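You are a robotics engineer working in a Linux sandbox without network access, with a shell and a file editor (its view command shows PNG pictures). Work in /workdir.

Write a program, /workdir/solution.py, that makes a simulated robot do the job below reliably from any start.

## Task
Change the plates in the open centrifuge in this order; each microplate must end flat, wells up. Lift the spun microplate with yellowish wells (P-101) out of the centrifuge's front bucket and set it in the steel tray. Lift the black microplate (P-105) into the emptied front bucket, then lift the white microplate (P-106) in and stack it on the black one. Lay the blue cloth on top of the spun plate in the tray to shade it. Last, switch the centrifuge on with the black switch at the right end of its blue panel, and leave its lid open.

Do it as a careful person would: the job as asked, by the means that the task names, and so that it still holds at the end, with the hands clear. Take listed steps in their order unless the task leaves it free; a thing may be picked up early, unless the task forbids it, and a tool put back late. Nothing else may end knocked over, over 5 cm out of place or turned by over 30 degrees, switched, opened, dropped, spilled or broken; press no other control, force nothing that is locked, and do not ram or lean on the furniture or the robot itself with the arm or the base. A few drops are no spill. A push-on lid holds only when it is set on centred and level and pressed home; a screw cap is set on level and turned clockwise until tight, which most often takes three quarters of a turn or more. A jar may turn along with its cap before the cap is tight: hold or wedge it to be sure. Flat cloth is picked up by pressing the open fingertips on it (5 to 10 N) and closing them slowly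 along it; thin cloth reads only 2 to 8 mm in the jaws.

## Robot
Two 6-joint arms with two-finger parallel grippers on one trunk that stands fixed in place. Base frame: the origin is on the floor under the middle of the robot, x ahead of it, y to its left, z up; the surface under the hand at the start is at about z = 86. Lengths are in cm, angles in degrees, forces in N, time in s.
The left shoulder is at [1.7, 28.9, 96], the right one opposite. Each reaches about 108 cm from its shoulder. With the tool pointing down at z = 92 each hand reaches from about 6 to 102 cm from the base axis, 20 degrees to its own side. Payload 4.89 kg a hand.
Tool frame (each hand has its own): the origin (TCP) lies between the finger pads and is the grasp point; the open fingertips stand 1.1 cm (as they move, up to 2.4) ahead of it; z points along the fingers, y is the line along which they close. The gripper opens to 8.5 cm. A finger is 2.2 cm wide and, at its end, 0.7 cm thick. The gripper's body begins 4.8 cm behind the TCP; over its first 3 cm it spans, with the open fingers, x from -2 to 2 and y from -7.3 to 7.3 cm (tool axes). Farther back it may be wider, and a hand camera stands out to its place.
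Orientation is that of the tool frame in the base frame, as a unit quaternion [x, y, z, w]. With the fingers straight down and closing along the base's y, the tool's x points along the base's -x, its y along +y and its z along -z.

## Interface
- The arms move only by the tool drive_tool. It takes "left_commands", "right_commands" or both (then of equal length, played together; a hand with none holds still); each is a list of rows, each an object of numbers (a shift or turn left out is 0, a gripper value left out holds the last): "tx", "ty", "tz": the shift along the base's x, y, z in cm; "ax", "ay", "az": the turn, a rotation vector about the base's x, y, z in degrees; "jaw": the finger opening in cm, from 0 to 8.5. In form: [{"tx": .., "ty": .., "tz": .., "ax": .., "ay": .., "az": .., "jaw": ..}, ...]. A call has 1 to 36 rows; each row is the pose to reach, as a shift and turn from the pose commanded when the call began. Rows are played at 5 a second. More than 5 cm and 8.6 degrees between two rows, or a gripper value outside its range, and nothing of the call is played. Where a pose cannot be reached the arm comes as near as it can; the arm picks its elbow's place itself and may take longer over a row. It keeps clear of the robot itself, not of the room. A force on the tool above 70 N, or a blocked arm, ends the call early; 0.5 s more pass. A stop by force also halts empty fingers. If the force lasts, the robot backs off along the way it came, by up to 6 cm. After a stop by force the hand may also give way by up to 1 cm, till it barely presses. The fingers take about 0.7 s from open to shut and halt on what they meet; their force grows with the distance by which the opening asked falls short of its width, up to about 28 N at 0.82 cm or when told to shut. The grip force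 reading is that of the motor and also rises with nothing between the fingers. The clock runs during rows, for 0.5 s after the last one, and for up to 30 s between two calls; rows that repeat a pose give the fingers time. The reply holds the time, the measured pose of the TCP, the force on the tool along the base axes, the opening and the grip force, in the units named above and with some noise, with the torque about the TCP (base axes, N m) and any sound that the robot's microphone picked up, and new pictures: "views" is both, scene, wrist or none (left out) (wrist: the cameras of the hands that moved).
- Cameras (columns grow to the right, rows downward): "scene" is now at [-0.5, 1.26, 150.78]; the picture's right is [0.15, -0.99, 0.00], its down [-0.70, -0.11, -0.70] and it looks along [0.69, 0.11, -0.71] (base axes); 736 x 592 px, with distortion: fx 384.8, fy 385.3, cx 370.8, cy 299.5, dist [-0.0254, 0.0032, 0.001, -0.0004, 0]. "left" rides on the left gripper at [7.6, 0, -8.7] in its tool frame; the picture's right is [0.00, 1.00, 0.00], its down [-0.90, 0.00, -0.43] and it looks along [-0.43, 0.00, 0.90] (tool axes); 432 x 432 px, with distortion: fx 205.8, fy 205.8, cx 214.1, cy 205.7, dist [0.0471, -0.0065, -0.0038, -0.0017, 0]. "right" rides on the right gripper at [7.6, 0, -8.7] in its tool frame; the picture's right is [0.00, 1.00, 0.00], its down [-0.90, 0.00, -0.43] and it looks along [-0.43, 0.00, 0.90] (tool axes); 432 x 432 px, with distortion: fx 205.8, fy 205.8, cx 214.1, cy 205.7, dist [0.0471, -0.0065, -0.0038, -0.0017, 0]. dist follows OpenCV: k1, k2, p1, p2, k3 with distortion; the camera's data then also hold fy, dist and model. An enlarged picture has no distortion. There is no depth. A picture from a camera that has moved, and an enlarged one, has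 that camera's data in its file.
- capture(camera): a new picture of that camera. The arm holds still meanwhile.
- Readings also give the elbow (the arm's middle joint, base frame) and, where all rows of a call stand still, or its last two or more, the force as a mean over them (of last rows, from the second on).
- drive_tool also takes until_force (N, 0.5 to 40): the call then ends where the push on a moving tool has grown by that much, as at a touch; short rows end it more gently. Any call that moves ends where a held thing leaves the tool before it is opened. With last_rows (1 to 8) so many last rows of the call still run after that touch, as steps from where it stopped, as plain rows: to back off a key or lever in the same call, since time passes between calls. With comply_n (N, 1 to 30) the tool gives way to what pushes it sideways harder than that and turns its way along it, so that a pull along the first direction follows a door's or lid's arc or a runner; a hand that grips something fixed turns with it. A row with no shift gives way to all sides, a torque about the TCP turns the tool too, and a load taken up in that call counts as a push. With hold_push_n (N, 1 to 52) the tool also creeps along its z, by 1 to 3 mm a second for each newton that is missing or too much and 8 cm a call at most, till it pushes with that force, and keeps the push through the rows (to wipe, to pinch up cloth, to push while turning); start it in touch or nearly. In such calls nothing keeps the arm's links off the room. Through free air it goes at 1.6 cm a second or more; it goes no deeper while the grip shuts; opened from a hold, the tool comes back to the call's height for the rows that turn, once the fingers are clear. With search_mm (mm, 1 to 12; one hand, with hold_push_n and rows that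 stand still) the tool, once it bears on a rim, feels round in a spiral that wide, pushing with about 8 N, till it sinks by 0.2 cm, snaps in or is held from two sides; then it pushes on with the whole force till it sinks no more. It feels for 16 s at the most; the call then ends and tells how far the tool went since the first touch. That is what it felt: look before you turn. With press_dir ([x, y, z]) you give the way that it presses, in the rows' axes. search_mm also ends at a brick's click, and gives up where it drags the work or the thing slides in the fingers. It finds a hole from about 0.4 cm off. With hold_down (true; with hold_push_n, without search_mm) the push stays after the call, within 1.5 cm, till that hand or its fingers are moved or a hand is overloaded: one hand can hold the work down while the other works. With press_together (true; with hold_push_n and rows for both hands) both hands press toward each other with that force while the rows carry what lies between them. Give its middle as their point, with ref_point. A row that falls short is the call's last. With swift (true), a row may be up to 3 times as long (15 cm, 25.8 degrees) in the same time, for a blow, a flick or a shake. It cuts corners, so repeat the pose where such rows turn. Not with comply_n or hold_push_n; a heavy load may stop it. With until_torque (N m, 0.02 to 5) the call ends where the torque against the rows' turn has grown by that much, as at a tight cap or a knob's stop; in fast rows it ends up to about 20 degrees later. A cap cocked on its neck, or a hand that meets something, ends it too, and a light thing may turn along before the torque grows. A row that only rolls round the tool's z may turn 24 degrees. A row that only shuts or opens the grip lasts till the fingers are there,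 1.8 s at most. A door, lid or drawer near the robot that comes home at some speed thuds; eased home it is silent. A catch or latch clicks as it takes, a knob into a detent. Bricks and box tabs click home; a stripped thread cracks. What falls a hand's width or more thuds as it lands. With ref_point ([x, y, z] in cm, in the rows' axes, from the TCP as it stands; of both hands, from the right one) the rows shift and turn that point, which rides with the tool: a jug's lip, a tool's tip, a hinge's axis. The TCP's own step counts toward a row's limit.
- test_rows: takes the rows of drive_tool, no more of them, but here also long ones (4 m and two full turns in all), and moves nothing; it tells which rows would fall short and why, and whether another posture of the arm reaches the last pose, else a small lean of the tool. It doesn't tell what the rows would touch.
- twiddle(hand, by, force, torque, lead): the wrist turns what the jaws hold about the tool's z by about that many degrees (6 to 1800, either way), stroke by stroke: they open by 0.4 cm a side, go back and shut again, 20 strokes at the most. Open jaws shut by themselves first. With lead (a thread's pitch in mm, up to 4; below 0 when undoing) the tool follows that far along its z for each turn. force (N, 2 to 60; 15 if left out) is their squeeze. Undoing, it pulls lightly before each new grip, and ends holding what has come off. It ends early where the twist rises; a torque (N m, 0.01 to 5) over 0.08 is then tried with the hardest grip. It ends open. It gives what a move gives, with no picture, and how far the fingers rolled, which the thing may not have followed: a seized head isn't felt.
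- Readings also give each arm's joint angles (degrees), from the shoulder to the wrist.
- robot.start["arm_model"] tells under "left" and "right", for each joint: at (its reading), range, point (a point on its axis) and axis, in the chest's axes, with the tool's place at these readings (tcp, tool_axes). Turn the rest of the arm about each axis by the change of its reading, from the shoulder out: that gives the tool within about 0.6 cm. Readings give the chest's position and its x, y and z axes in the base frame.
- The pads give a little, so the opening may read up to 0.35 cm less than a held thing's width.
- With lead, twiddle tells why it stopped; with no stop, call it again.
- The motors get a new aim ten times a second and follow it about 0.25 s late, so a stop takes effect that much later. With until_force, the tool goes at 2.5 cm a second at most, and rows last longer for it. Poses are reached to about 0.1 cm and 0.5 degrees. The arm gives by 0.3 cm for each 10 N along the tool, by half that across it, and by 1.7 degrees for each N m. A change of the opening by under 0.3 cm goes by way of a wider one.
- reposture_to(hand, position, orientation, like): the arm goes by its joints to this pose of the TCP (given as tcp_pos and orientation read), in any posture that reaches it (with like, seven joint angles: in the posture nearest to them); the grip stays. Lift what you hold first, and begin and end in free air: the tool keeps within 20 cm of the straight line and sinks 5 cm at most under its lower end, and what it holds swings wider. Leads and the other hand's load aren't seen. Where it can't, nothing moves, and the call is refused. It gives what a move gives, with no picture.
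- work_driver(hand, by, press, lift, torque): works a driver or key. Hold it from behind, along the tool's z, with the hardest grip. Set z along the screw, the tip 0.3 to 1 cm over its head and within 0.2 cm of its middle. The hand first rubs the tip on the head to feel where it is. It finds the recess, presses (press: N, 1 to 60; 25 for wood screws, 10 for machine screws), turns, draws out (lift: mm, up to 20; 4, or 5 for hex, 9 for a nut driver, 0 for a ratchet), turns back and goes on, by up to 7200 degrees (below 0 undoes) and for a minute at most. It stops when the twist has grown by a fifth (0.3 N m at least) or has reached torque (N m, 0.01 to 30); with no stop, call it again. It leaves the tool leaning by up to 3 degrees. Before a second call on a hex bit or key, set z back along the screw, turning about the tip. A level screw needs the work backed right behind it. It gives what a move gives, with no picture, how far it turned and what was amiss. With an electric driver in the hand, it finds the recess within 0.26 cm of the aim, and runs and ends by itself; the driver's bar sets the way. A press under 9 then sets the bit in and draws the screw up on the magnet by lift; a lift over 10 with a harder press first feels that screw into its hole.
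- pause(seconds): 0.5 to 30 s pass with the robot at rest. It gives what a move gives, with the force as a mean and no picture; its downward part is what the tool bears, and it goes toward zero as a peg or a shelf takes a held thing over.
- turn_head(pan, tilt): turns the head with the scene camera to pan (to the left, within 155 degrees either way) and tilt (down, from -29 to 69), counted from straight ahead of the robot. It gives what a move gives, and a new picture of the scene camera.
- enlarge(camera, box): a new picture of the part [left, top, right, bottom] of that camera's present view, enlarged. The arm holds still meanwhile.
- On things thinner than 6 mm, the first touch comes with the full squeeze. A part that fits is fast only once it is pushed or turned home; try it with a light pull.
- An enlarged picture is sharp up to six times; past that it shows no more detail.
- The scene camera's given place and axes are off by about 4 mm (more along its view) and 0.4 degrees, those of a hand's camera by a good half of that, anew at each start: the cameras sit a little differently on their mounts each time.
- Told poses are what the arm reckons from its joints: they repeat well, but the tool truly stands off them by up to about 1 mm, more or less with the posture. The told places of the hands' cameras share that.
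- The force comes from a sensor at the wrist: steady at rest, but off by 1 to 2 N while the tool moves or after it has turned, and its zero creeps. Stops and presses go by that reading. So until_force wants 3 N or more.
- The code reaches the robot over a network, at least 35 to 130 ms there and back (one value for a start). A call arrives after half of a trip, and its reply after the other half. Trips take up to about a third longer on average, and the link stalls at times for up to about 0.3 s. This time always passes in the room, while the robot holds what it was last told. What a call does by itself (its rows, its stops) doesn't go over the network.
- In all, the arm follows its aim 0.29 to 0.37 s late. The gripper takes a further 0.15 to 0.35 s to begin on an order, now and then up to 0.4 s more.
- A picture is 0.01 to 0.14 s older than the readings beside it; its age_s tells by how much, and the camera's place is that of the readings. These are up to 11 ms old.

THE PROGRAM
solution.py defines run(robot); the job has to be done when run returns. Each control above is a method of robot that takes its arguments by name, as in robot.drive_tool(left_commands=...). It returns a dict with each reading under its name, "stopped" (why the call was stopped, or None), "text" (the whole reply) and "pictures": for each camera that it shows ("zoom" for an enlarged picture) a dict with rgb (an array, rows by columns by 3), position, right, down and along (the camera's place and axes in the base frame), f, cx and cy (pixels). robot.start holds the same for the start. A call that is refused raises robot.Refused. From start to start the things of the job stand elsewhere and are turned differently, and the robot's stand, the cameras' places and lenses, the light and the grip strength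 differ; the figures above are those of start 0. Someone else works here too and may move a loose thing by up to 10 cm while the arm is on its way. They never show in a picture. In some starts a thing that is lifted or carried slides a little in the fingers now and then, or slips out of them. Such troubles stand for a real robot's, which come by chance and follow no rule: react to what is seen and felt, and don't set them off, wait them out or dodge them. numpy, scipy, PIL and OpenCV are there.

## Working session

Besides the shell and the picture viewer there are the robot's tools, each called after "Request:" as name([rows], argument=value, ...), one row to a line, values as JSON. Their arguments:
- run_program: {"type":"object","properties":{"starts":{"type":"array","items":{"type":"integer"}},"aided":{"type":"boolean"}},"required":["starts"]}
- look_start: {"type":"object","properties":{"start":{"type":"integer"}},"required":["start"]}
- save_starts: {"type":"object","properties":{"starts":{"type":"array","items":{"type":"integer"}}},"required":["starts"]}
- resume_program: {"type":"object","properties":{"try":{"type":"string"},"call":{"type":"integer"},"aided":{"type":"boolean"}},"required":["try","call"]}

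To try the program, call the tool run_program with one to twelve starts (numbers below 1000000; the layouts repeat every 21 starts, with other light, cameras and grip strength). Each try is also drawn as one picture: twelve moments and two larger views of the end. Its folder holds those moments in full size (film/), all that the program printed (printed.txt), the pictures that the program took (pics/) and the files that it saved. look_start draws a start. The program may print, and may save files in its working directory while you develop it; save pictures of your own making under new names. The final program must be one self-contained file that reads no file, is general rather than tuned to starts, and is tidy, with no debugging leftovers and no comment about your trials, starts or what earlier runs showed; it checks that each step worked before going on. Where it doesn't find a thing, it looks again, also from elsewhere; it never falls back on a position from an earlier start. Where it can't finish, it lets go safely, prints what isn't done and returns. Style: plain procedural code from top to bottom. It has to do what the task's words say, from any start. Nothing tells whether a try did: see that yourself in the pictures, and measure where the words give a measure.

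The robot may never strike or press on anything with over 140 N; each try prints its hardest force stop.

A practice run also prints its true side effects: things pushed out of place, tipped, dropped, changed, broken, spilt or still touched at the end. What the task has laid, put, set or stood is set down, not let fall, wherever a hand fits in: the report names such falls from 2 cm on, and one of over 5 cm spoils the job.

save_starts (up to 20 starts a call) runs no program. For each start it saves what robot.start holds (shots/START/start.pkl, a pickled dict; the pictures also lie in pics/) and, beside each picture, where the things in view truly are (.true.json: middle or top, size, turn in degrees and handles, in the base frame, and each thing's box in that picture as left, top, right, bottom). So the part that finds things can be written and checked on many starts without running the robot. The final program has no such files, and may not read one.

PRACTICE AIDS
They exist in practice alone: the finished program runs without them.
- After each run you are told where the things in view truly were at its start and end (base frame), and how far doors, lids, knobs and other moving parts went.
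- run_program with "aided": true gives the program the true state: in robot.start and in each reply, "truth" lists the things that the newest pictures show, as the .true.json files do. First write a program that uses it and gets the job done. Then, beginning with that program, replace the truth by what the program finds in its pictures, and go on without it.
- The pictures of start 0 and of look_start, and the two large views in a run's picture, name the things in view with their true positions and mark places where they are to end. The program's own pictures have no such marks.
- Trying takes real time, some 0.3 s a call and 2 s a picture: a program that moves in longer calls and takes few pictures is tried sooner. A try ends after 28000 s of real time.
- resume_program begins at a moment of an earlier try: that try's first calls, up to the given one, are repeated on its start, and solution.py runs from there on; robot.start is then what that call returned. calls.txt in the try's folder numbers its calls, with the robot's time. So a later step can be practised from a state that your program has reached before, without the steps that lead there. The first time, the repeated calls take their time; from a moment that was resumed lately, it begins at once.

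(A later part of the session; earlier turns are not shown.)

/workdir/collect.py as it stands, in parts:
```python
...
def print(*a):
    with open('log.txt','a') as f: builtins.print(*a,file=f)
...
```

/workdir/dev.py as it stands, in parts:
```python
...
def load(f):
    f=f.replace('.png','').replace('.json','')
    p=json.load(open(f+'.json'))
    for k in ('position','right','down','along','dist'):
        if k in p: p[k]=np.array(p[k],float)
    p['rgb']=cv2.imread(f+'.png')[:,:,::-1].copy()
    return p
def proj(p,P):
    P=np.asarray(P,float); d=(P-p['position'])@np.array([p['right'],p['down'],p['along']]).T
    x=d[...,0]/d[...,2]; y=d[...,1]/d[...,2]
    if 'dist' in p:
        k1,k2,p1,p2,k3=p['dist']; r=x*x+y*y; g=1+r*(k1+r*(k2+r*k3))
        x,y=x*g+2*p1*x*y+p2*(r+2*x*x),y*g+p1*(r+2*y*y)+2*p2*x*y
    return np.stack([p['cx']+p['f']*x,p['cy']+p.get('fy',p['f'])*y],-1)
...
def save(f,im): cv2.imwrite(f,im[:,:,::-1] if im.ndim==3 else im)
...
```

```bash
cd /workdir; cat >> dev.py <<'E'
import glob
def data(tag,run='009_*'):
    out=[]
    for f in sorted(glob.glob(f'runs/{run}/d*_{tag}.pkl')):
        p=pickle.load(open(f,'rb')); p['name']=f[5:-4].replace('start','s'); out.append(p)
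    return out
def mont(ims,cols,W,out='v/m.png',names=None):
    R=[]
    for i,im in enumerate(ims):
        if im.dtype!=np.uint8: im=np.clip((im-np.percentile(im,.5))/(np.percentile(im,99.8)-np.percentile(im,.5)+1e-9)*255,0,255).astype(np.uint8)
        if im.ndim==2: im=np.dstack([im]*3)
        im=cv2.resize(im,(W,int(W*im.shape[0]/im.shape[1])),interpolation=cv2.INTER_AREA if W<im.shape[1] else cv2.INTER_CUBIC)
        if names: cv2.putText(im,names[i],(3,12),0,0.4,(255,0,255),1)
        R.append(im)
    H=max(i.shape[0] for i in R); R=[np.pad(i,((0,H-i.shape[0]),(0,0),(0,0))) for i in R]
    while len(R)%cols: R.append(R[0]*0)
    save(out,np.vstack([np.hstack(R[i:i+cols]) for i in range(0,len(R),cols)]))
E
python3 - <<'E'
from dev import *
D=data('clear_high')[:8]+data('tray')+data('clear_held')+data('black_held')
mont([p['rgb'] for p in D],8,200,names=[p['name'][4:8] for p in D])
for s in (2,3):
  for p in data('calib',f'009_start{s}')[:3]+data('*_high',f'009_start{s}')[:1]:
    t,R=p['tool']; print(R.T@(p['position']-t), R.T@p['along'], p['f'])
E
```

```text
[ 7.534 -0.022 -8.692] [-0.431  0.001  0.902] 596.5
[ 7.57  -0.051 -8.69 ] [-0.43  -0.     0.903] 530.9
[ 7.517  0.003 -8.675] [-0.431  0.     0.902] 530.9
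[ 7.532 -0.007 -8.687] [-0.432  0.003  0.902] 493.3
[ 7.582  0.11  -8.679] [-0.43  -0.001  0.903] 600.0
[ 7.498  0.027 -8.681] [-0.43  -0.001  0.903] 530.9
[ 7.583  0.055 -8.685] [-0.431  0.001  0.902] 530.9
[ 7.597  0.052 -8.678] [-0.43   0.     0.903] 490.7
```

View /workdir/v/m.png

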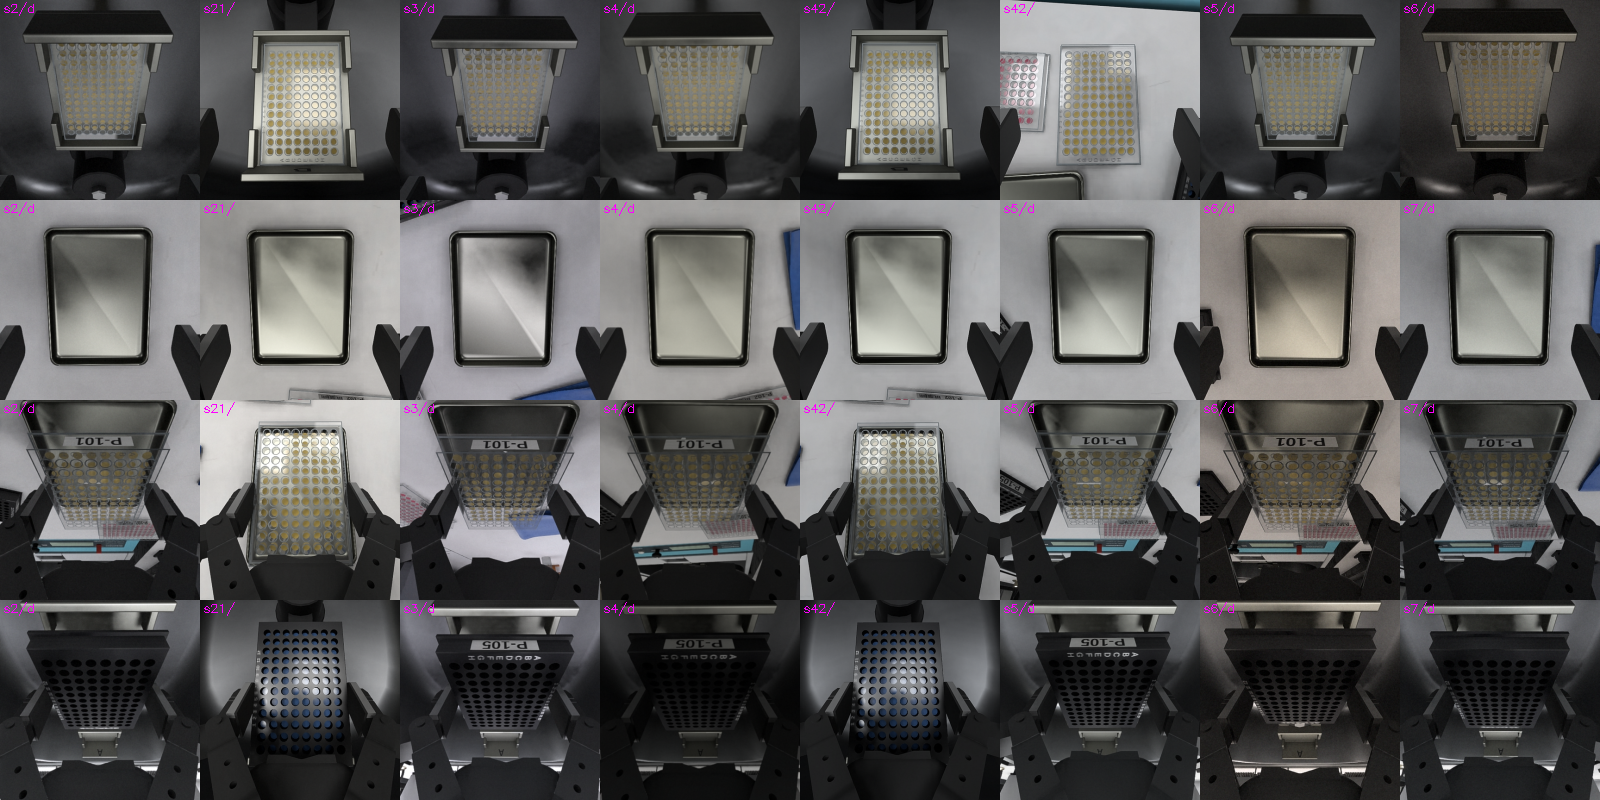

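```bash
cd /workdir; cat > t1.py <<'E'
from dev import *
def flat(p,c,R,hx,hy,res):
    X,Y=np.meshgrid(np.arange(-hx,hx+1e-6,res),np.arange(-hy,hy+1e-6,res))
    uv=proj(p,c+X[...,None]*R[:,0]+Y[...,None]*R[:,1]).astype(np.float32)
    return cv2.remap(p['rgb'].astype(np.float32),uv[...,0],uv[...,1],cv2.INTER_CUBIC,borderMode=cv2.BORDER_REPLICATE)
def rings(im,res,r=.335):
    g=cv2.GaussianBlur(im.mean(2),(0,0),.035/res)
    gx=cv2.Sobel(g,-1,1,0); gy=cv2.Sobel(g,-1,0,1); e=gx*gx+gy*gy
    e=e+cv2.GaussianBlur(e,(0,0),.3/res)*.5+1e-3
    a,b=(gx*gx-gy*gy)/e,2*gx*gy/e
    n=int(.5/res); X,Y=np.meshgrid(np.arange(-n,n+1)*res,np.arange(-n,n+1)*res)
    w=np.exp(-.5*((np.hypot(X,Y)-r)/.045)**2); w/=w.sum(); t=2*np.arctan2(Y,X)
    return cv2.filter2D(a,-1,w*np.cos(t))+cv2.filter2D(b,-1,w*np.sin(t))
def yellow(im):
    l=np.log(np.maximum(im,0)+10); return (l[...,0]+l[...,1])/2-l[...,2]
def truth(p,name):
    t=p['truth'][name+' microplate']; return np.array(t['centre'])+[0,0,.72],Rot.from_euler('z',t['yaw'],degrees=True).as_matrix()
if __name__=='__main__':
  ims=[]
  for tag,s in (('clear_high',6),('clear_high',21),('clear_held',4),('clear_held',21),('clear_placed',2),('black_held',4),('black_held',21)):
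    p=data(tag,f'009_start{s}')[0]; c,R=truth(p,tag[:5]); im=flat(p,c,R,7.5,5,.05); r=rings(im,.05); print(tag,r.max())
    ims+=[np.clip(im,0,255).astype(np.uint8),(np.clip(r,0,.6)*425).astype(np.uint8),yellow(im)]
  mont(ims,3,330)
E
python3 t1.py
```

```text
clear_high 0.6212193
clear_high 0.64803886
clear_held 0.5317844
clear_held 0.6057581
clear_placed 0.5658428
black_held 0.7874546
black_held 0.7170236
```

View /workdir/v/m.png

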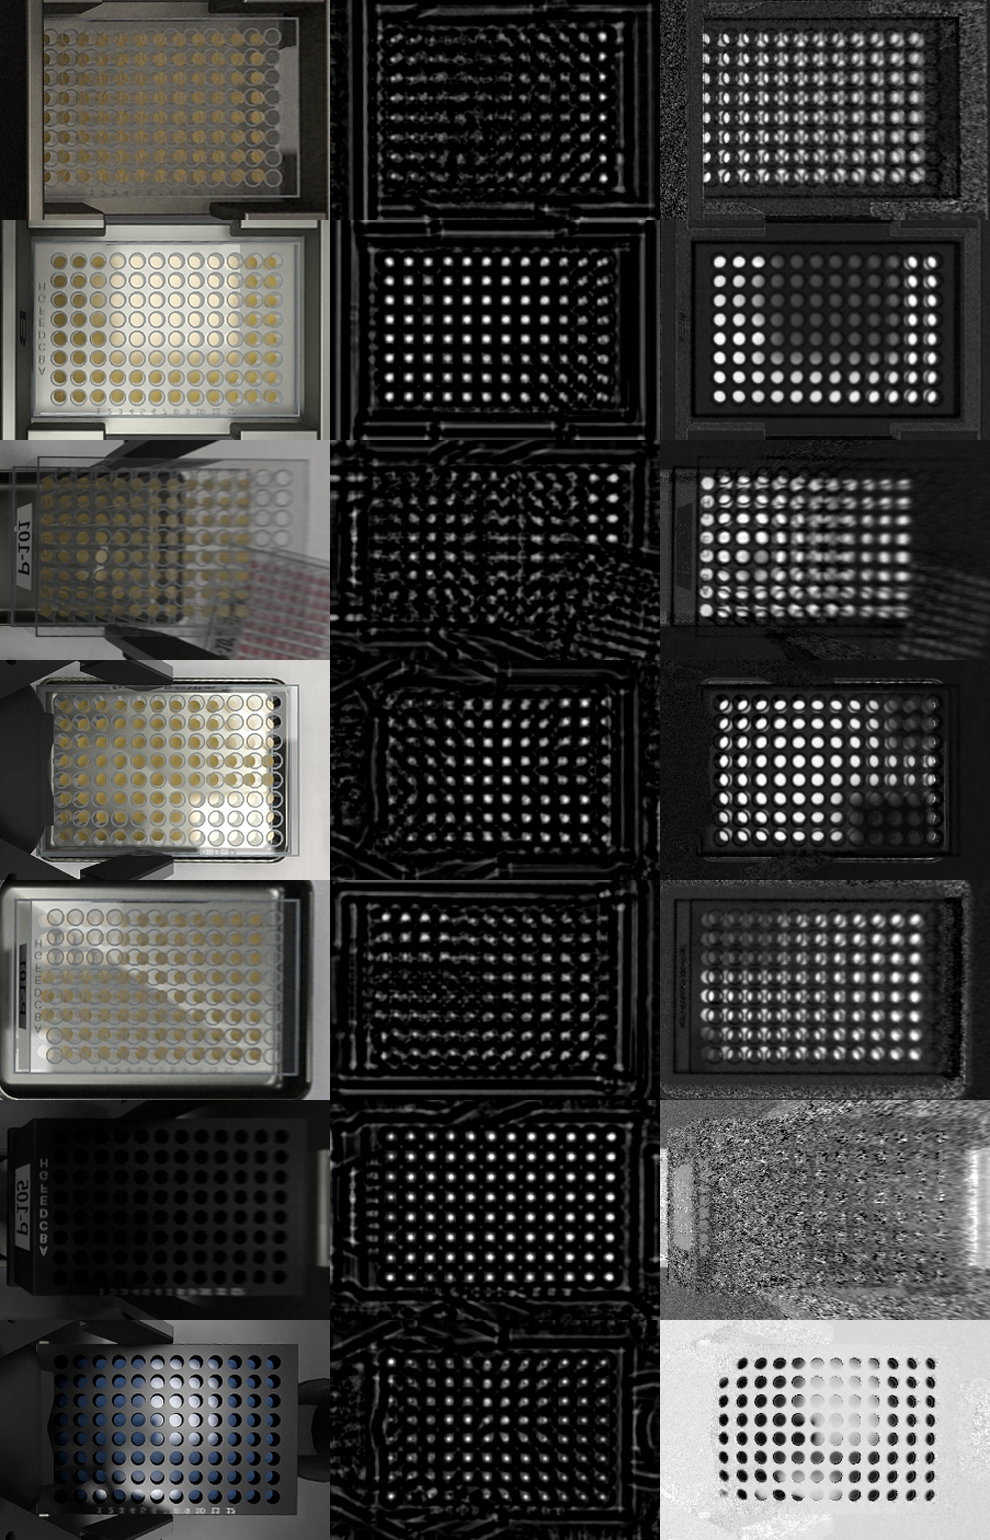

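```bash
mkdir -p /workdir/src; cd /workdir; cat > src/a_head.py <<'E'
"""Change the microplates in the open centrifuge, shade the spun one and switch the centrifuge on.

The right hand moves the plates and works the switch, the left hand lays the cloth.
Lengths are in cm and angles in degrees. A pose is a 4 x 4 matrix in the base frame. The pose
of a plate, the tray or the bucket has its origin in the middle of its foot or floor, x along
its length and z up.
"""
import itertools

import cv2
import numpy as np
from scipy.ndimage import map_coordinates
from scipy.optimize import least_squares
from scipy.spatial import cKDTree
from scipy.spatial.transform import Rotation

UP = np.array([0.0, 0.0, 1.0])
BENCH_Z = 86.0

# A standard 96-well microplate.
WELL_PITCH = 0.9
WELL_RADIUS = 0.335
WELLS = np.array(list(itertools.product(np.arange(12) - 5.5, np.arange(8) - 3.5))) * WELL_PITCH
PLATE_HEIGHT = 1.43
PLATE_HALF = np.array([6.39, 4.28])
LIQUID_HEIGHT = 0.45

E
cat > src/b_geom.py <<'E'

# ---------------------------------------------------------------- geometry

def make_pose(position, yaw=0.0, pitch=0.0, roll=0.0):
    pose = np.eye(4)
    pose[:3, :3] = Rotation.from_euler("ZYX", [yaw, pitch, roll], degrees=True).as_matrix()
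    pose[:3, 3] = position
    return pose


def small_pose(values):
    """The pose for a shift and a rotation vector, given as six numbers."""
    pose = np.eye(4)
    pose[:3, :3] = Rotation.from_rotvec(values[3:], degrees=True).as_matrix()
    pose[:3, 3] = values[:3]
    return pose


def shifted(pose, shift):
    return make_pose(shift) @ pose


def at_height(pose, z):
    return shifted(pose, (z - pose[2, 3]) * UP)


def transform(pose, points):
    return np.asarray(points, float) @ pose[:3, :3].T + pose[:3, 3]


def with_z(points, z):
    points = np.asarray(points, float)
    return np.concatenate([points, np.full(points.shape[:-1] + (1,), z)], axis=-1)


def yaw_of(pose):
    return np.degrees(np.arctan2(pose[1, 0], pose[0, 0]))


def tilt_of(pose):
    return np.degrees(np.arccos(np.clip(pose[2, 2], -1, 1)))


def half_turned(pose):
    return pose @ make_pose([0, 0, 0], 180)


def facing(pose, other):
    """A plate or tray looks the same from both ends: take the end that agrees with the other pose."""
    return pose if pose[:3, 0] @ other[:3, 0] >= 0 else half_turned(pose)


def relative(frame, pose):
    return np.linalg.inv(frame) @ pose


def turn_between(first, second):
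    return Rotation.from_matrix(second[:3, :3] @ first[:3, :3].T).as_rotvec(degrees=True)


def distance(first, second):
    return np.linalg.norm(first[:3, 3] - second[:3, 3])


# ---------------------------------------------------------------- pictures

def camera_pose(picture):
    pose = np.eye(4)
    pose[:3] = np.column_stack([picture[key] for key in ("right", "down", "along", "position")])
    return pose


def to_view(picture, correction):
    """A picture without lens distortion, with its camera's pose corrected for the mount's error."""
    lens = np.array([[picture["f"], 0, picture["cx"]],
                     [0, picture.get("fy", picture["f"]), picture["cy"]], [0, 0, 1]])
    rgb = np.ascontiguousarray(picture["rgb"])
    if picture.get("dist") is not None:
        rgb = cv2.undistort(rgb, lens, np.asarray(picture["dist"], float))
    return {"rgb": rgb.astype(np.float32), "lens": lens, "pose": camera_pose(picture) @ correction}


def project(view, points):
    local = transform(np.linalg.inv(view["pose"]), points) @ view["lens"].T
    return local[..., :2] / np.maximum(local[..., 2:], 1e-3)


def in_view(view, pixels):
    height, width = view["rgb"].shape[:2]
    return np.all((pixels >= 0) & (pixels <= [width - 1, height - 1]), axis=-1)


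def sample(image, pixels):
    return map_coordinates(image, [pixels[..., 1], pixels[..., 0]], order=1, mode="nearest")


def flat_image(view, plane, half, cell):
    """The plane's x-y square of that half size as seen square-on: columns run along x, rows along y."""
    steps = np.arange(-half, half + cell / 2, cell)
    grid = with_z(np.stack(np.meshgrid(steps, steps), axis=-1), 0)
    pixels = np.clip(project(view, transform(plane, grid)), -10, 10000).astype(np.float32)
    return cv2.remap(view["rgb"], pixels, None, cv2.INTER_LINEAR, borderMode=cv2.BORDER_REPLICATE)


def blur(image, sigma):
    return cv2.GaussianBlur(image, (0, 0), sigma)


def yellowness(rgb):
    logs = np.log(rgb + 25)
    return (logs[..., 0] + logs[..., 1]) / 2 - logs[..., 2]

E
cat > src/c_plate.py <<'E'

# ---------------------------------------------------------------- finding plates

def spot_map(image, kind, cell):
    """High at well-sized spots: yellow ones for the spun plate, dark ones for the others."""
    signal = yellowness(image) if kind == "spun" else -np.log(image[..., 0] + 4)
    spots = blur(signal, 0.17 / cell) - blur(signal, 0.36 / cell)
    return spots / np.sqrt(blur(spots ** 2, 0.7 / cell) + 0.004 ** 2)


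def rim_map(image, cell):
    """High in the middle of well-sized circles, however faint their edges are."""
    red = blur(image[..., 0], 0.035 / cell)
    gx, gy = cv2.Sobel(red, -1, 1, 0), cv2.Sobel(red, -1, 0, 1)
    energy = gx ** 2 + gy ** 2
    energy += 0.5 * blur(energy, 0.3 / cell) + 1e-3
    steps = np.arange(-int(0.5 / cell), int(0.5 / cell) + 1) * cell
    x, y = np.meshgrid(steps, steps)
    ring = np.exp(-0.5 * ((np.hypot(x, y) - WELL_RADIUS) / 0.045) ** 2)
    ring *= 3 / ring.sum()
    angle = 2 * np.arctan2(y, x)
    return (cv2.filter2D((gx ** 2 - gy ** 2) / energy, -1, ring * np.cos(angle))
            + cv2.filter2D(2 * gx * gy / energy, -1, ring * np.sin(angle)))


def find_peaks(strength, half, cell):
    """The places (in cm, between the cells) and heights of the clear maxima of a flat map."""
    size = int(0.5 / cell) | 1
    peaks = (strength == cv2.dilate(strength, np.ones((size, size)))) & (strength > 0.7)
    rows, cols = np.nonzero(peaks[1:-1, 1:-1])
    rows, cols = rows + 1, cols + 1
    heights = strength[rows, cols]
    places = []
    for index, before, after in ((cols, strength[rows, cols - 1], strength[rows, cols + 1]),
                                 (rows, strength[rows - 1, cols], strength[rows + 1, cols])):
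        places.append(index + (after - before) / (2 * (2 * heights - before - after) + 1e-9))
    return np.column_stack(places) * cell - half, heights


def grow_lattice(points, tree, seed):
    """Whole-number grid places and indices of the points that form a regular grid around the seed."""
    steps = points[tree.query(points[seed], 7)[1][1:]] - points[seed]
    lengths = np.linalg.norm(steps, axis=1)
    across = np.abs(steps @ steps[0]) < 0.5 * lengths * lengths[0]
    if not across.any() or lengths[0] < 0.55 or lengths[across][0] > 1.5:
        return None
    mapping = np.vstack([np.column_stack([steps[0], steps[across][0], points[seed]]), [0, 0, 1]])
    grid = np.stack(np.mgrid[-13:14, -13:14], axis=-1).astype(float)
    member = np.all(grid == 0, axis=-1)
    for _ in range(14):
        gaps, nearest = tree.query(cv2.perspectiveTransform(grid, mapping), distance_upper_bound=0.3)
        member = (cv2.dilate(member.astype(np.uint8), np.ones((3, 3))) > 0) & (gaps < 0.2)
        if member.sum() < 9:
            return None
        if member.sum() < 20:
            affine = np.linalg.lstsq(with_z(grid[member], 1), points[nearest[member]], rcond=None)[0]
            mapping = np.vstack([affine.T, [0, 0, 1]])
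        else:
            mapping = cv2.findHomography(grid[member], points[nearest[member]])[0]
            if mapping is None:
                return None
    return grid[member], nearest[member]


def fit_pose(view, model, pixels, pose, free=range(6)):
    """The pose at which the model points fall on the pixels, and the typical misfit in cm."""
    free = list(free)
    scale = distance(view["pose"], pose) / view["lens"][0, 0]

    def moved(values):
        change = np.zeros(6)
        change[free] = values
        return pose @ small_pose(change)

    def misfit(values):
        return ((project(view, transform(moved(values), model)) - pixels) * scale).ravel()

    result = least_squares(misfit, np.zeros(len(free)), loss="soft_l1", f_scale=0.04)
    return moved(result.x), np.median(np.linalg.norm(result.fun.reshape(-1, 2), axis=1))


def well_level(kind):
    return LIQUID_HEIGHT if kind == "spun" else PLATE_HEIGHT


def settle_on_wells(view, kind, plane, expected):
    """From a plane that lies on a grid of wells, the plate whose 12 x 8 wells match the picture best."""
    half, cell = 10.0, 0.06
    image = flat_image(view, plane, half, cell)
    strength = spot_map(image, kind, cell) if kind == "spun" else rim_map(image, cell)
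    points, heights = find_peaks(strength, half, cell)
    if len(points) < 40:
        return None
    tree = cKDTree(points)
    choices = []
    for yaw, i, j in itertools.product((0, 90), range(-4, 5), range(-4, 5)):
        offset = make_pose([i * WELL_PITCH, j * WELL_PITCH, -well_level(kind)], yaw)
        gaps, nearest = tree.query(transform(offset, with_z(WELLS, 0))[:, :2])
        score = np.sum(np.minimum(heights[nearest], 1.5) / 1.5 * np.exp(-(gaps / 0.2) ** 4))
        if expected is not None:
            score -= 3 * min(distance(plane @ offset, expected), 2.0)
        choices.append((score, offset, gaps < 0.2, nearest))
    _, offset, found, nearest = max(choices, key=lambda choice: choice[0])
    if found.sum() < 45:
        return None
    model = with_z(WELLS[found], well_level(kind))
    pixels = project(view, transform(plane, with_z(points[nearest[found]], 0)))
    pose, misfit = fit_pose(view, model, pixels, plane @ offset)
    return {"pose": pose, "model": model, "pixels": pixels, "misfit": misfit}


def plate_kind(view, pose):
    """Tell a plate by the colour of its wells and by how light it is between them."""
    def colours(places, level):
        pixels = project(view, transform(pose, with_z(places, level)))
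        pixels = pixels[in_view(view, pixels)]
        return np.column_stack([sample(view["rgb"][..., channel], pixels) for channel in range(3)])

    between = WELLS[np.all(WELLS < WELLS.max(axis=0), axis=1)] + WELL_PITCH / 2
    liquid, beside = colours(WELLS, LIQUID_HEIGHT), colours(between, LIQUID_HEIGHT)
    wells, top = colours(WELLS, PLATE_HEIGHT), colours(between, PLATE_HEIGHT)
    return np.median(np.log(liquid+25),0)-np.median(np.log(beside+25),0), np.median(wells), np.median(top), np.percentile(view["rgb"],90)


def find_plates(view, kind, around, half, expected=None):
    """All grids of wells of that sort within the half size of the pose given, the fullest first."""
    cell = 0.08 if half < 20 else 0.11
    plane = around @ make_pose(well_level(kind) * UP)
    points, heights = find_peaks(spot_map(flat_image(view, plane, half, cell), kind, cell), half, cell)
    if len(points) < 40:
        return []
    tree = cKDTree(points)
    neighbours = points[tree.query(points, 9)[1][:, 1:]] - points[:, None]
    mirrored = np.linalg.norm(neighbours[:, :, None] + neighbours[:, None], axis=-1).min(axis=2)
    disorder = np.sort(mirrored, axis=1)[:, :6].mean(axis=1)
    unused = disorder < 0.12
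    plates = []
    for seed in np.argsort(disorder)[:400]:
        lattice = grow_lattice(points, tree, seed) if unused[seed] else None
        if lattice is None or len(lattice[1]) < 35:
            continue
        places, members = lattice
        unused[members] = False
        places = (places - np.floor(places.mean(axis=0)) - 0.5) * WELL_PITCH
        affine = np.linalg.lstsq(with_z(places, 1), points[members], rcond=None)[0]
        places[:, 1] *= np.sign(np.linalg.det(affine[:2]))
        start = plane @ make_pose([*affine[2], 0], np.degrees(np.arctan2(affine[0, 1], affine[0, 0])))
        pixels = project(view, transform(plane, with_z(points[members], 0)))
        grid_plane, misfit = fit_pose(view, with_z(places, 0), pixels, start)
        if misfit < 0.15 and distance(grid_plane, start) < 12:
            plate = settle_on_wells(view, kind, grid_plane, expected)
            if plate is not None:
                plates.append(plate)
    return sorted(plates, key=lambda plate: -len(plate["model"]))

E
cat > build.sh <<'E'
cd /workdir; cat src/*.py > sol.py
E
sh build.sh; cat > t2.py <<'E'
from dev import *
import sol,time,sys
from sol import *
def tp(p,name):
    t=p['truth'][name+' microplate']; return make_pose(np.array(t['centre'])-[0,0,.715],t['yaw'])
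if __name__=='__main__':
 for tag in sys.argv[1:]:
  name='white' if tag=='calib' else tag[:5]; kind='spun' if name=='clear' else name
  rows=[]
  for p in data(tag):
    v=to_view(p,np.eye(4)); T=tp(p,name); t0=time.time()
    ps=find_plates(v,kind,T,12,T)
    if not ps: print(p['name'],'NONE'); continue
    q=min(ps,key=lambda q:distance(q['pose'],T)); d=relative(T,facing(q['pose'],T))
    rows.append(np.r_[d[:3,3],yaw_of(d),tilt_of(d),len(q['model']),q['misfit'],len(ps),time.time()-t0])
  rows=np.array(rows); print(tag,len(rows),'mean',rows.mean(0).round(2),'\n      absmax',np.abs(rows).max(0).round(2),'minN',rows[:,5].min())
E
python3 t2.py calib {clear,black,white}_{high,low,lifted,held,placed}
```

```text
calib 40 mean [-0.04  0.01 -0.05 -0.05  0.21 96.    0.    1.    0.06] 
      absmax [ 0.55  0.4   0.57  0.82  0.38 96.    0.    1.    0.07] minN 96.0
clear_high 9 mean [ 0.05  0.04  0.25  0.08  1.45 96.    0.03  1.    0.05] 
      absmax [ 0.44  0.34  0.67  0.56  1.97 96.    0.04  1.    0.08] minN 96.0
clear_low 9 mean [-0.06  0.02  0.44  0.01  0.43 81.44  0.02  1.11  0.05] 
      absmax [ 0.32  0.33  0.95  0.57  0.82 96.    0.03  2.    0.08] minN 68.0
clear_lifted 9 mean [-0.11  0.03  0.36  0.02  0.75 95.56  0.04  1.    0.05] 
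      absmax [ 0.67  0.38  0.84  0.51  1.09 96.    0.05  1.    0.08] minN 95.0
clear_held 8 mean [-0.13  0.02  0.37  0.04  0.96 95.75  0.04  1.38  0.07] 
      absmax [ 0.66  0.35  0.73  0.53  1.58 96.    0.06  3.    0.15] minN 95.0
clear_placed 8 mean [-0.03  0.06  0.33  0.21  1.53 96.    0.05  1.    0.05] 
      absmax [ 0.59  0.37  0.74  0.69  2.43 96.    0.06  1.    0.06] minN 96.0
black_high 8 mean [ 0.13  0.09 -0.05  0.11  0.2  96.    0.    1.    0.05] 
      absmax [ 0.34  0.34  0.41  0.48  0.39 96.    0.01  1.    0.06] minN 96.0
black_low 8 mean [ 0.14  0.09 -0.05  0.08  0.28 94.38  0.01  1.    0.05] 
      absmax [ 0.37  0.33  0.42  0.55  0.57 96.    0.01  1.    0.06] minN 89.0
black_lifted 8 mean [ 0.15  0.1  -0.07  0.12  0.81 93.38  0.    1.    0.06] 
      absmax [ 0.41  0.35  0.47  0.4   4.31 96.    0.01  1.    0.07] minN 86.0
black_held 8 mean [ 0.12  0.11 -0.05 -0.    0.79 93.5   0.    1.    0.06] 
      absmax [ 0.46  0.37  0.54  0.54  4.14 96.    0.01  1.    0.06] minN 86.0
black_placed 8 mean [ 0.14  0.09 -0.03 -0.02  0.25 91.62  0.    1.    0.06] 
      absmax [ 0.52  0.39  0.52  0.52  0.41 96.    0.01  1.    0.06] minN 76.0
white_high 9 mean [-0.09 -0.   -0.1  -0.01  0.24 96.    0.    1.    0.05] 
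      absmax [ 0.53  0.35  0.42  0.72  0.34 96.    0.    1.    0.06] minN 96.0
white_low 9 mean [-0.1  -0.02 -0.09 -0.04  0.21 96.    0.    1.    0.05] 
      absmax [ 0.57  0.33  0.42  0.67  0.42 96.    0.01  1.    0.05] minN 96.0
white_lifted 9 mean [-0.09  0.   -0.13 -0.05  0.23 96.    0.    1.    0.05] 
      absmax [ 0.57  0.29  0.41  0.47  0.4  96.    0.    1.    0.06] minN 96.0
white_held 8 mean [-0.08 -0.01 -0.04  0.07  1.14 96.    0.    1.    0.05] 
      absmax [ 0.46  0.33  0.54  0.44  7.19 96.    0.    1.    0.06] minN 96.0
white_placed 8 mean [-0.06  0.   -0.08  0.17  0.18 96.    0.    1.    0.05] 
      absmax [ 0.45  0.38  0.45  0.57  0.37 96.    0.    1.    0.06] minN 96.0
```

```bash
cd /workdir; sed -i 's/^LIQUID_HEIGHT = .*/LIQUID_HEIGHT = 0.8/' src/a_head.py; sh build.sh; cat > t3.py <<'E'
from t2 import *
def calib(pics,use=None):
    obs=[]
    for i,p in enumerate(pics):
        if use and i not in use: continue
        v=to_view(p,np.eye(4)); T=tp(p,'white'); obs.append((v,find_plates(v,'white',T,12,T)[0]))
    P0=obs[0][1]['pose']
    def f(x):
        C=small_pose(x[:6]); P=P0@small_pose(x[6:]); out=[]
        for v,q in obs:
            seen=facing(v['pose']@C@relative(v['pose'],q['pose']),P)
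            out+=[(seen[:3,3]-P[:3,3])/.04,turn_between(P,seen)/.08]
        return np.concatenate(out+[x[:6]/[.3,.3,.4,.25,.25,.25]])
    s=least_squares(f,np.zeros(12)); return s.x[:6],P0@small_pose(s.x[6:]),s.fun[:-6].reshape(-1,6)*[.04,.04,.04,.08,.08,.08]
if __name__=='__main__':
  CAL={}
  for s in (2,3,4,5,6,7,21,42):
    pics=data('calib',f'009_start{s}'); x,P,res=calib(pics); T=tp(pics[0],'white')
    print(s,x.round(2),'err',(P[:3,3]-T[:3,3]).round(2),round(yaw_of(relative(T,facing(P,T))),2),round(tilt_of(P),2),'res',res.std(0).round(3))
    CAL[f'009_s{s}']=small_pose(x)
  pickle.dump(CAL,open('cal.pkl','wb'))
  for tag in [a+'_'+b for a in ('clear','black','white') for b in ('high','mid','low','held','placed')]:
    name=tag[:5]; kind='spun' if name=='clear' else name; rows=[]
    for p in data(tag):
        v=to_view(p,CAL[p['name'].split('/')[0]]); T=tp(p,name)
        q=find_plates(v,kind,T,12,T)[0]; d=relative(T,facing(q['pose'],T)); t,R=p['tool']
        rows.append(np.r_[q['pose'][:3,3]-T[:3,3],yaw_of(d),tilt_of(d),R[:,1]@(q['pose'][:3,3]-t),np.degrees(R[:,1]@facing(q['pose'],make_pose([0,0,0],np.degrees(np.arctan2(R[1,2],R[0,2]))))[:3,0])])
    rows=np.array(rows); print(tag,'mean',rows.mean(0).round(2),'sd',rows.std(0).round(2))
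E
python3 t3.py
```

```text
2 [0.08 0.02 0.12 0.05 0.11 0.17] err [ 0.01  0.01 -0.02] 0.67 0.04 res [0.006 0.012 0.007 0.028 0.065 0.008]
3 [-0.28 -0.1  -0.15  0.08 -0.06 -0.11] err [-0.02  0.05 -0.05] -0.12 0.06 res [0.006 0.011 0.004 0.027 0.069 0.01 ]
4 [ 0.04 -0.12  0.1  -0.25  0.04  0.12] err [ 0.04 -0.06  0.05] 0.02 0.01 res [0.01  0.012 0.016 0.03  0.053 0.006]
5 [-0.22  0.18 -0.34  0.22  0.07 -0.13] err [-0.12  0.02  0.03] -0.01 0.07 res [0.012 0.007 0.012 0.027 0.066 0.028]
6 [ 0.    0.07  0.61  0.15 -0.06 -0.04] err [-0.11 -0.04 -0.  ] -0.2 0.16 res [0.009 0.011 0.02  0.013 0.1   0.02 ]
7 [ 0.08 -0.03 -0.09 -0.1  -0.22  0.05] err [-0.03 -0.04 -0.03] -0.05 0.08 res [0.007 0.013 0.016 0.028 0.054 0.02 ]
21 [-0.05  0.   -0.23 -0.03  0.08  0.17] err [ 0.    0.01 -0.  ] -0.54 0.04 res [0.007 0.008 0.011 0.034 0.052 0.007]
42 [ 0.16  0.06 -0.48  0.13  0.04  0.18] err [ 0.06 -0.01  0.07] -0.5 0.08 res [0.013 0.009 0.008 0.029 0.069 0.014]
clear_high mean [ 0.02 -0.03  0.01  0.01  1.43 -0.04 -0.05] sd [0.05 0.05 0.23 0.16 0.6  0.1  0.16]
clear_mid mean [ 0.02 -0.04  0.02 -0.02  0.22 -0.04 -0.08] sd [0.04 0.05 0.21 0.16 0.13 0.07 0.12]
clear_low mean [-0.19 -0.04  0.2  -0.06  0.38 -0.04 -0.14] sd [0.17 0.06 0.08 0.19 0.17 0.07 0.18]
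clear_held mean [-0.14 -0.04  0.08 -0.02  0.97 -0.02 -0.09] sd [0.12 0.06 0.13 0.21 0.26 0.04 0.09]
clear_placed mean [-0.06  0.01  0.04  0.15  1.54 -0.11  0.12] sd [0.06 0.06 0.18 0.26 0.43 0.68 0.3 ]
black_high mean [-0.01 -0.02  0.01  0.05  0.15 -0.16  0.01] sd [0.06 0.04 0.03 0.3  0.09 1.33 0.34]
black_mid mean [-0.01 -0.03  0.01  0.05  0.22 -0.02  0.02] sd [0.05 0.05 0.03 0.3  0.18 0.07 0.32]
black_low mean [-0.01 -0.02  0.01  0.01  0.25 -0.04  0.  ] sd [0.06 0.05 0.04 0.3  0.19 0.05 0.32]
black_held mean [ 0.01 -0.04  0.01 -0.06  0.73 -0.02  0.05] sd [0.07 0.07 0.08 0.2  1.35 0.05 0.19]
black_placed mean [-0.01 -0.02  0.04 -0.08  0.2  -0.    0.09] sd [0.06 0.05 0.06 0.21 0.11 0.07 0.2 ]
white_high mean [-0.   -0.01  0.   -0.08  0.2  -0.27  0.12] sd [0.07 0.04 0.03 0.32 0.11 1.5  0.28]
white_mid mean [-0.   -0.02  0.01 -0.08  0.12 -0.03  0.09] sd [0.07 0.03 0.02 0.31 0.05 0.06 0.25]
white_low mean [-0.   -0.02  0.01 -0.12  0.2  -0.04  0.07] sd [0.07 0.04 0.03 0.31 0.08 0.07 0.27]
white_held mean [-0.03 -0.03  0.02  0.01  1.06 -0.01  0.06] sd [0.04 0.08 0.08 0.2  2.23 0.05 0.22]
white_placed mean [ 0.   -0.01 -0.02  0.11  0.12  0.02  0.09] sd [0.05 0.08 0.06 0.24 0.05 0.05 0.26]
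```

```bash
cd /workdir; cat > t4.py <<'E'
from t2 import *
from scipy.signal import find_peaks as fp
CAL=pickle.load(open('cal.pkl','rb'))
def V(p): return to_view(p,CAL[p['name'].split('/')[0]])
def tb(p): return make_pose(p['truth']['centrifuge bucket B']['top'])
def tt(p): t=p['truth']['small steel tray']; return make_pose(np.array(t['centre'])-[0,0,.7],t['yaw']+90)
def prof(v,T,a,b,side):
    s=np.linspace(0,1,161); P=np.array(a)+(np.array(b)-a)*s[:,None]
    L=np.log(v['rgb'].mean(2)+8); pr=np.mean([sample(L,project(v,transform(T,P+np.array(side)*k))) for k in np.linspace(-1,1,21)],0)
    g=np.gradient(cv2.GaussianBlur(pr[None],(0,0),1.5)[0]); ax=np.argmax(np.abs(np.array(b)-a))
    i=fp(np.abs(g),height=.025,prominence=.015)[0]; return ' '.join(f'{P[k,ax]:.2f}({g[k]*100:+.0f})' for k in i)
if __name__=='__main__':
  ims=[]
  for tag,s in (('clear_high',2),('black_placed',4),('white_placed',6),('clear_high',21),('white_placed',42)):
    p=data(tag,f'009_start{s}')[0]; v=V(p); T=tb(p); print(p['name'])
    print(' near wall x',prof(v,T,(-7.7,0,4.4),(-6.1,0,4.4),(0,4,0)),'| y',prof(v,T,(-6.9,4.2,4.4),(-6.9,5.8,4.4),(.15,0,0)),'|',prof(v,T,(-6.9,-4.2,4.4),(-6.9,-5.8,4.4),(.15,0,0)))
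    print(' far wall x',prof(v,T,(6.1,0,2),(7.7,0,2),(0,4,0)),'| y',prof(v,T,(6.9,4.2,2),(6.9,5.8,2),(.15,0,0)))
    print(' near cheek y',prof(v,T,(-4.2,4,2),(-4.2,5.6,2),(.7,0,0)),'| x',prof(v,T,(-3.9,4.8,2),(-2.3,4.8,2),(0,.15,0)))
    print(' far cheek y',prof(v,T,(4.8,4,2),(4.8,5.6,2),(1.2,0,0)),'|',prof(v,T,(4.8,-4,2),(4.8,-5.6,2),(1.2,0,0)),'| x',prof(v,T,(2.3,4.8,2),(3.9,4.8,2),(0,.15,0)))
    ims.append(p['rgb'])
  for p in data('tray')[:4]:
    v=V(p); T=tt(p); T=facing(T,make_pose([0,0,0]))
    print('tray',prof(v,T,(0,4.4,1.4),(0,6,1.4),(5,0,0)),'|',prof(v,T,(0,-4.4,1.4),(0,-6,1.4),(5,0,0)),'\n     ',prof(v,T,(6.4,0,1.4),(8,0,1.4),(0,4,0)),'|',prof(v,T,(-6.4,0,1.4),(-8,0,1.4),(0,4,0)))
  mont(ims[:3]+[p['rgb']],4,400)
E
python3 t4.py
```

```text
009_s2/d11_clear_high
 near wall x -7.24(+11) -7.14(-3) -6.71(-10) -6.64(+8) | y 5.07(-13) 5.14(+6) | -5.08(-9) -5.16(+6)
 far wall x 6.53(+8) 6.70(-4) 7.19(-10) | y 5.11(-6)
 near cheek y 4.09(-6) 4.56(+11) 5.08(-10) 5.16(+6) | x -3.15(-9) -3.08(+4)
 far cheek y 4.12(-4) 4.56(+10) 5.10(-6) | -4.51(+9) -5.06(-7) | x 2.94(+10) 3.09(-5)
009_s4/d26_black_placed
 near wall x -7.18(+11) -7.08(-4) -6.65(-9) -6.57(+4) -6.23(-5) | y 5.03(-11) 5.10(+5) | -5.16(-8) -5.24(+4)
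 far wall x 6.55(+11) 6.80(-3) 7.31(-8) | y 5.05(-7)
 near cheek y 4.04(-8) 4.49(+11) 5.03(-8) 5.11(+5) | x -3.07(-6) -2.99(+4)
 far cheek y 4.04(-4) 4.45(+11) 5.02(-5) | -4.60(+10) -5.17(-6) | x 2.99(+11) 3.19(-4)
009_s6/d33_white_placed
 near wall x -7.32(+11) -7.21(+13) -7.14(-4) -6.71(-11) -6.64(+16) | y 5.01(-16) 5.08(+9) | -5.22(-11) -5.30(+8)
 far wall x 6.15(+4) 6.97(-6) 7.22(-14) | y 4.96(-10) 5.06(+3)
 near cheek y 4.20(-24) 4.27(+4) 4.39(+7) 4.49(+11) 5.00(-14) 5.07(+10) | x -3.10(-12) -3.01(+7)
 far cheek y 4.17(-19) 4.26(+3) 4.45(+9) 4.96(-9) 5.05(+5) | -4.31(-28) -4.39(+6) -4.67(+9) -5.25(-9) | x 3.06(+12) 3.21(-7)
009_s21/d11_clear_high
 near wall x -7.25(+19) -7.16(+13) -6.65(-15) -6.56(+5) | y 5.10(-17) | -5.15(-14)
 far wall x 6.59(-4) 6.69(+14) 6.80(-3) 7.23(-13) | y 5.09(-12) 5.16(+9)
 near cheek y 4.02(+7) 4.21(-15) 4.47(-3) 4.57(+15) 5.10(-19) 5.18(+9) | x -3.05(-17) -2.96(+13)
 far cheek y 4.18(-8) 4.57(+14) 5.08(-14) 5.16(+10) | -4.19(-11) -4.48(-4) -4.57(+15) -5.10(-14) -5.18(+8) | x 2.60(-3) 2.99(-3) 3.10(+16) 3.19(-3)
009_s42/d48_white_placed
 near wall x -7.30(-3) -7.24(+20) -7.14(+13) -6.64(-12) | y 5.11(-19) 5.18(-18) 5.24(+4) | -5.20(-13) -5.28(+3)
 far wall x 6.49(-30) 6.57(+11) 6.76(+14) 6.86(-4) 7.30(-13) | y 5.09(-14) 5.20(+10)
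 near cheek y 4.03(-3) 4.17(-27) 4.25(+3) 4.51(+8) 4.60(+12) 5.11(-21) 5.18(+9) | x -3.02(-19) -2.92(+16)
 far cheek y 4.16(-22) 4.24(+5) 4.59(+12) 5.10(-16) 5.18(+11) | -4.23(-7) -4.35(-15) -4.43(+3) -4.60(+13) -5.12(-15) -5.20(+10) | x 2.85(-3) 3.05(-4) 3.16(+19) 3.27(-3)
tray 4.57(-6) 5.21(+20) 5.34(-10) 5.43(+9) | -4.70(-10) -4.97(-4) -5.26(+20) -5.40(-10) -5.49(+9) 
      6.46(-15) 7.19(+16) 7.35(-6) 7.43(+7) | -6.79(-11) -7.01(-6) -7.09(+3) -7.23(+25) -7.38(-10) -7.46(+7)
tray 4.65(-8) 4.91(-6) 5.26(+22) 5.38(-17) 5.46(+16) | -4.63(-10) -4.92(-4) -5.24(+20) -5.35(-15) -5.45(+14) 
      6.43(-14) 6.68(-3) 7.20(+18) 7.32(-9) 7.41(+13) | -6.68(+3) -6.79(-12) -7.02(-7) -7.10(+4) -7.18(-6) -7.26(+27) -7.40(-16) -7.47(+9)
tray 4.68(-10) 5.23(+21) 5.37(-10) 5.46(+10) | -4.49(-4) -4.69(-10) -4.98(+3) -5.22(+16) -5.35(-9) -5.44(+9) 
      6.43(+5) 6.56(-12) 7.18(+10) 7.35(-7) 7.41(+6) | -6.76(-9) -7.00(-6) -7.19(+21) -7.39(-4) -7.45(+7)
tray 4.51(-6) 4.75(-8) 5.18(+12) 5.32(-6) 5.41(+6) | -4.78(-11) -5.31(+18) -5.47(-6) -5.57(+6) 
      6.57(-13) 7.31(+15) 7.47(-5) 7.58(+4) | -6.76(-10) -7.03(+3) -7.17(+17) -7.30(-7) -7.40(+6)
```

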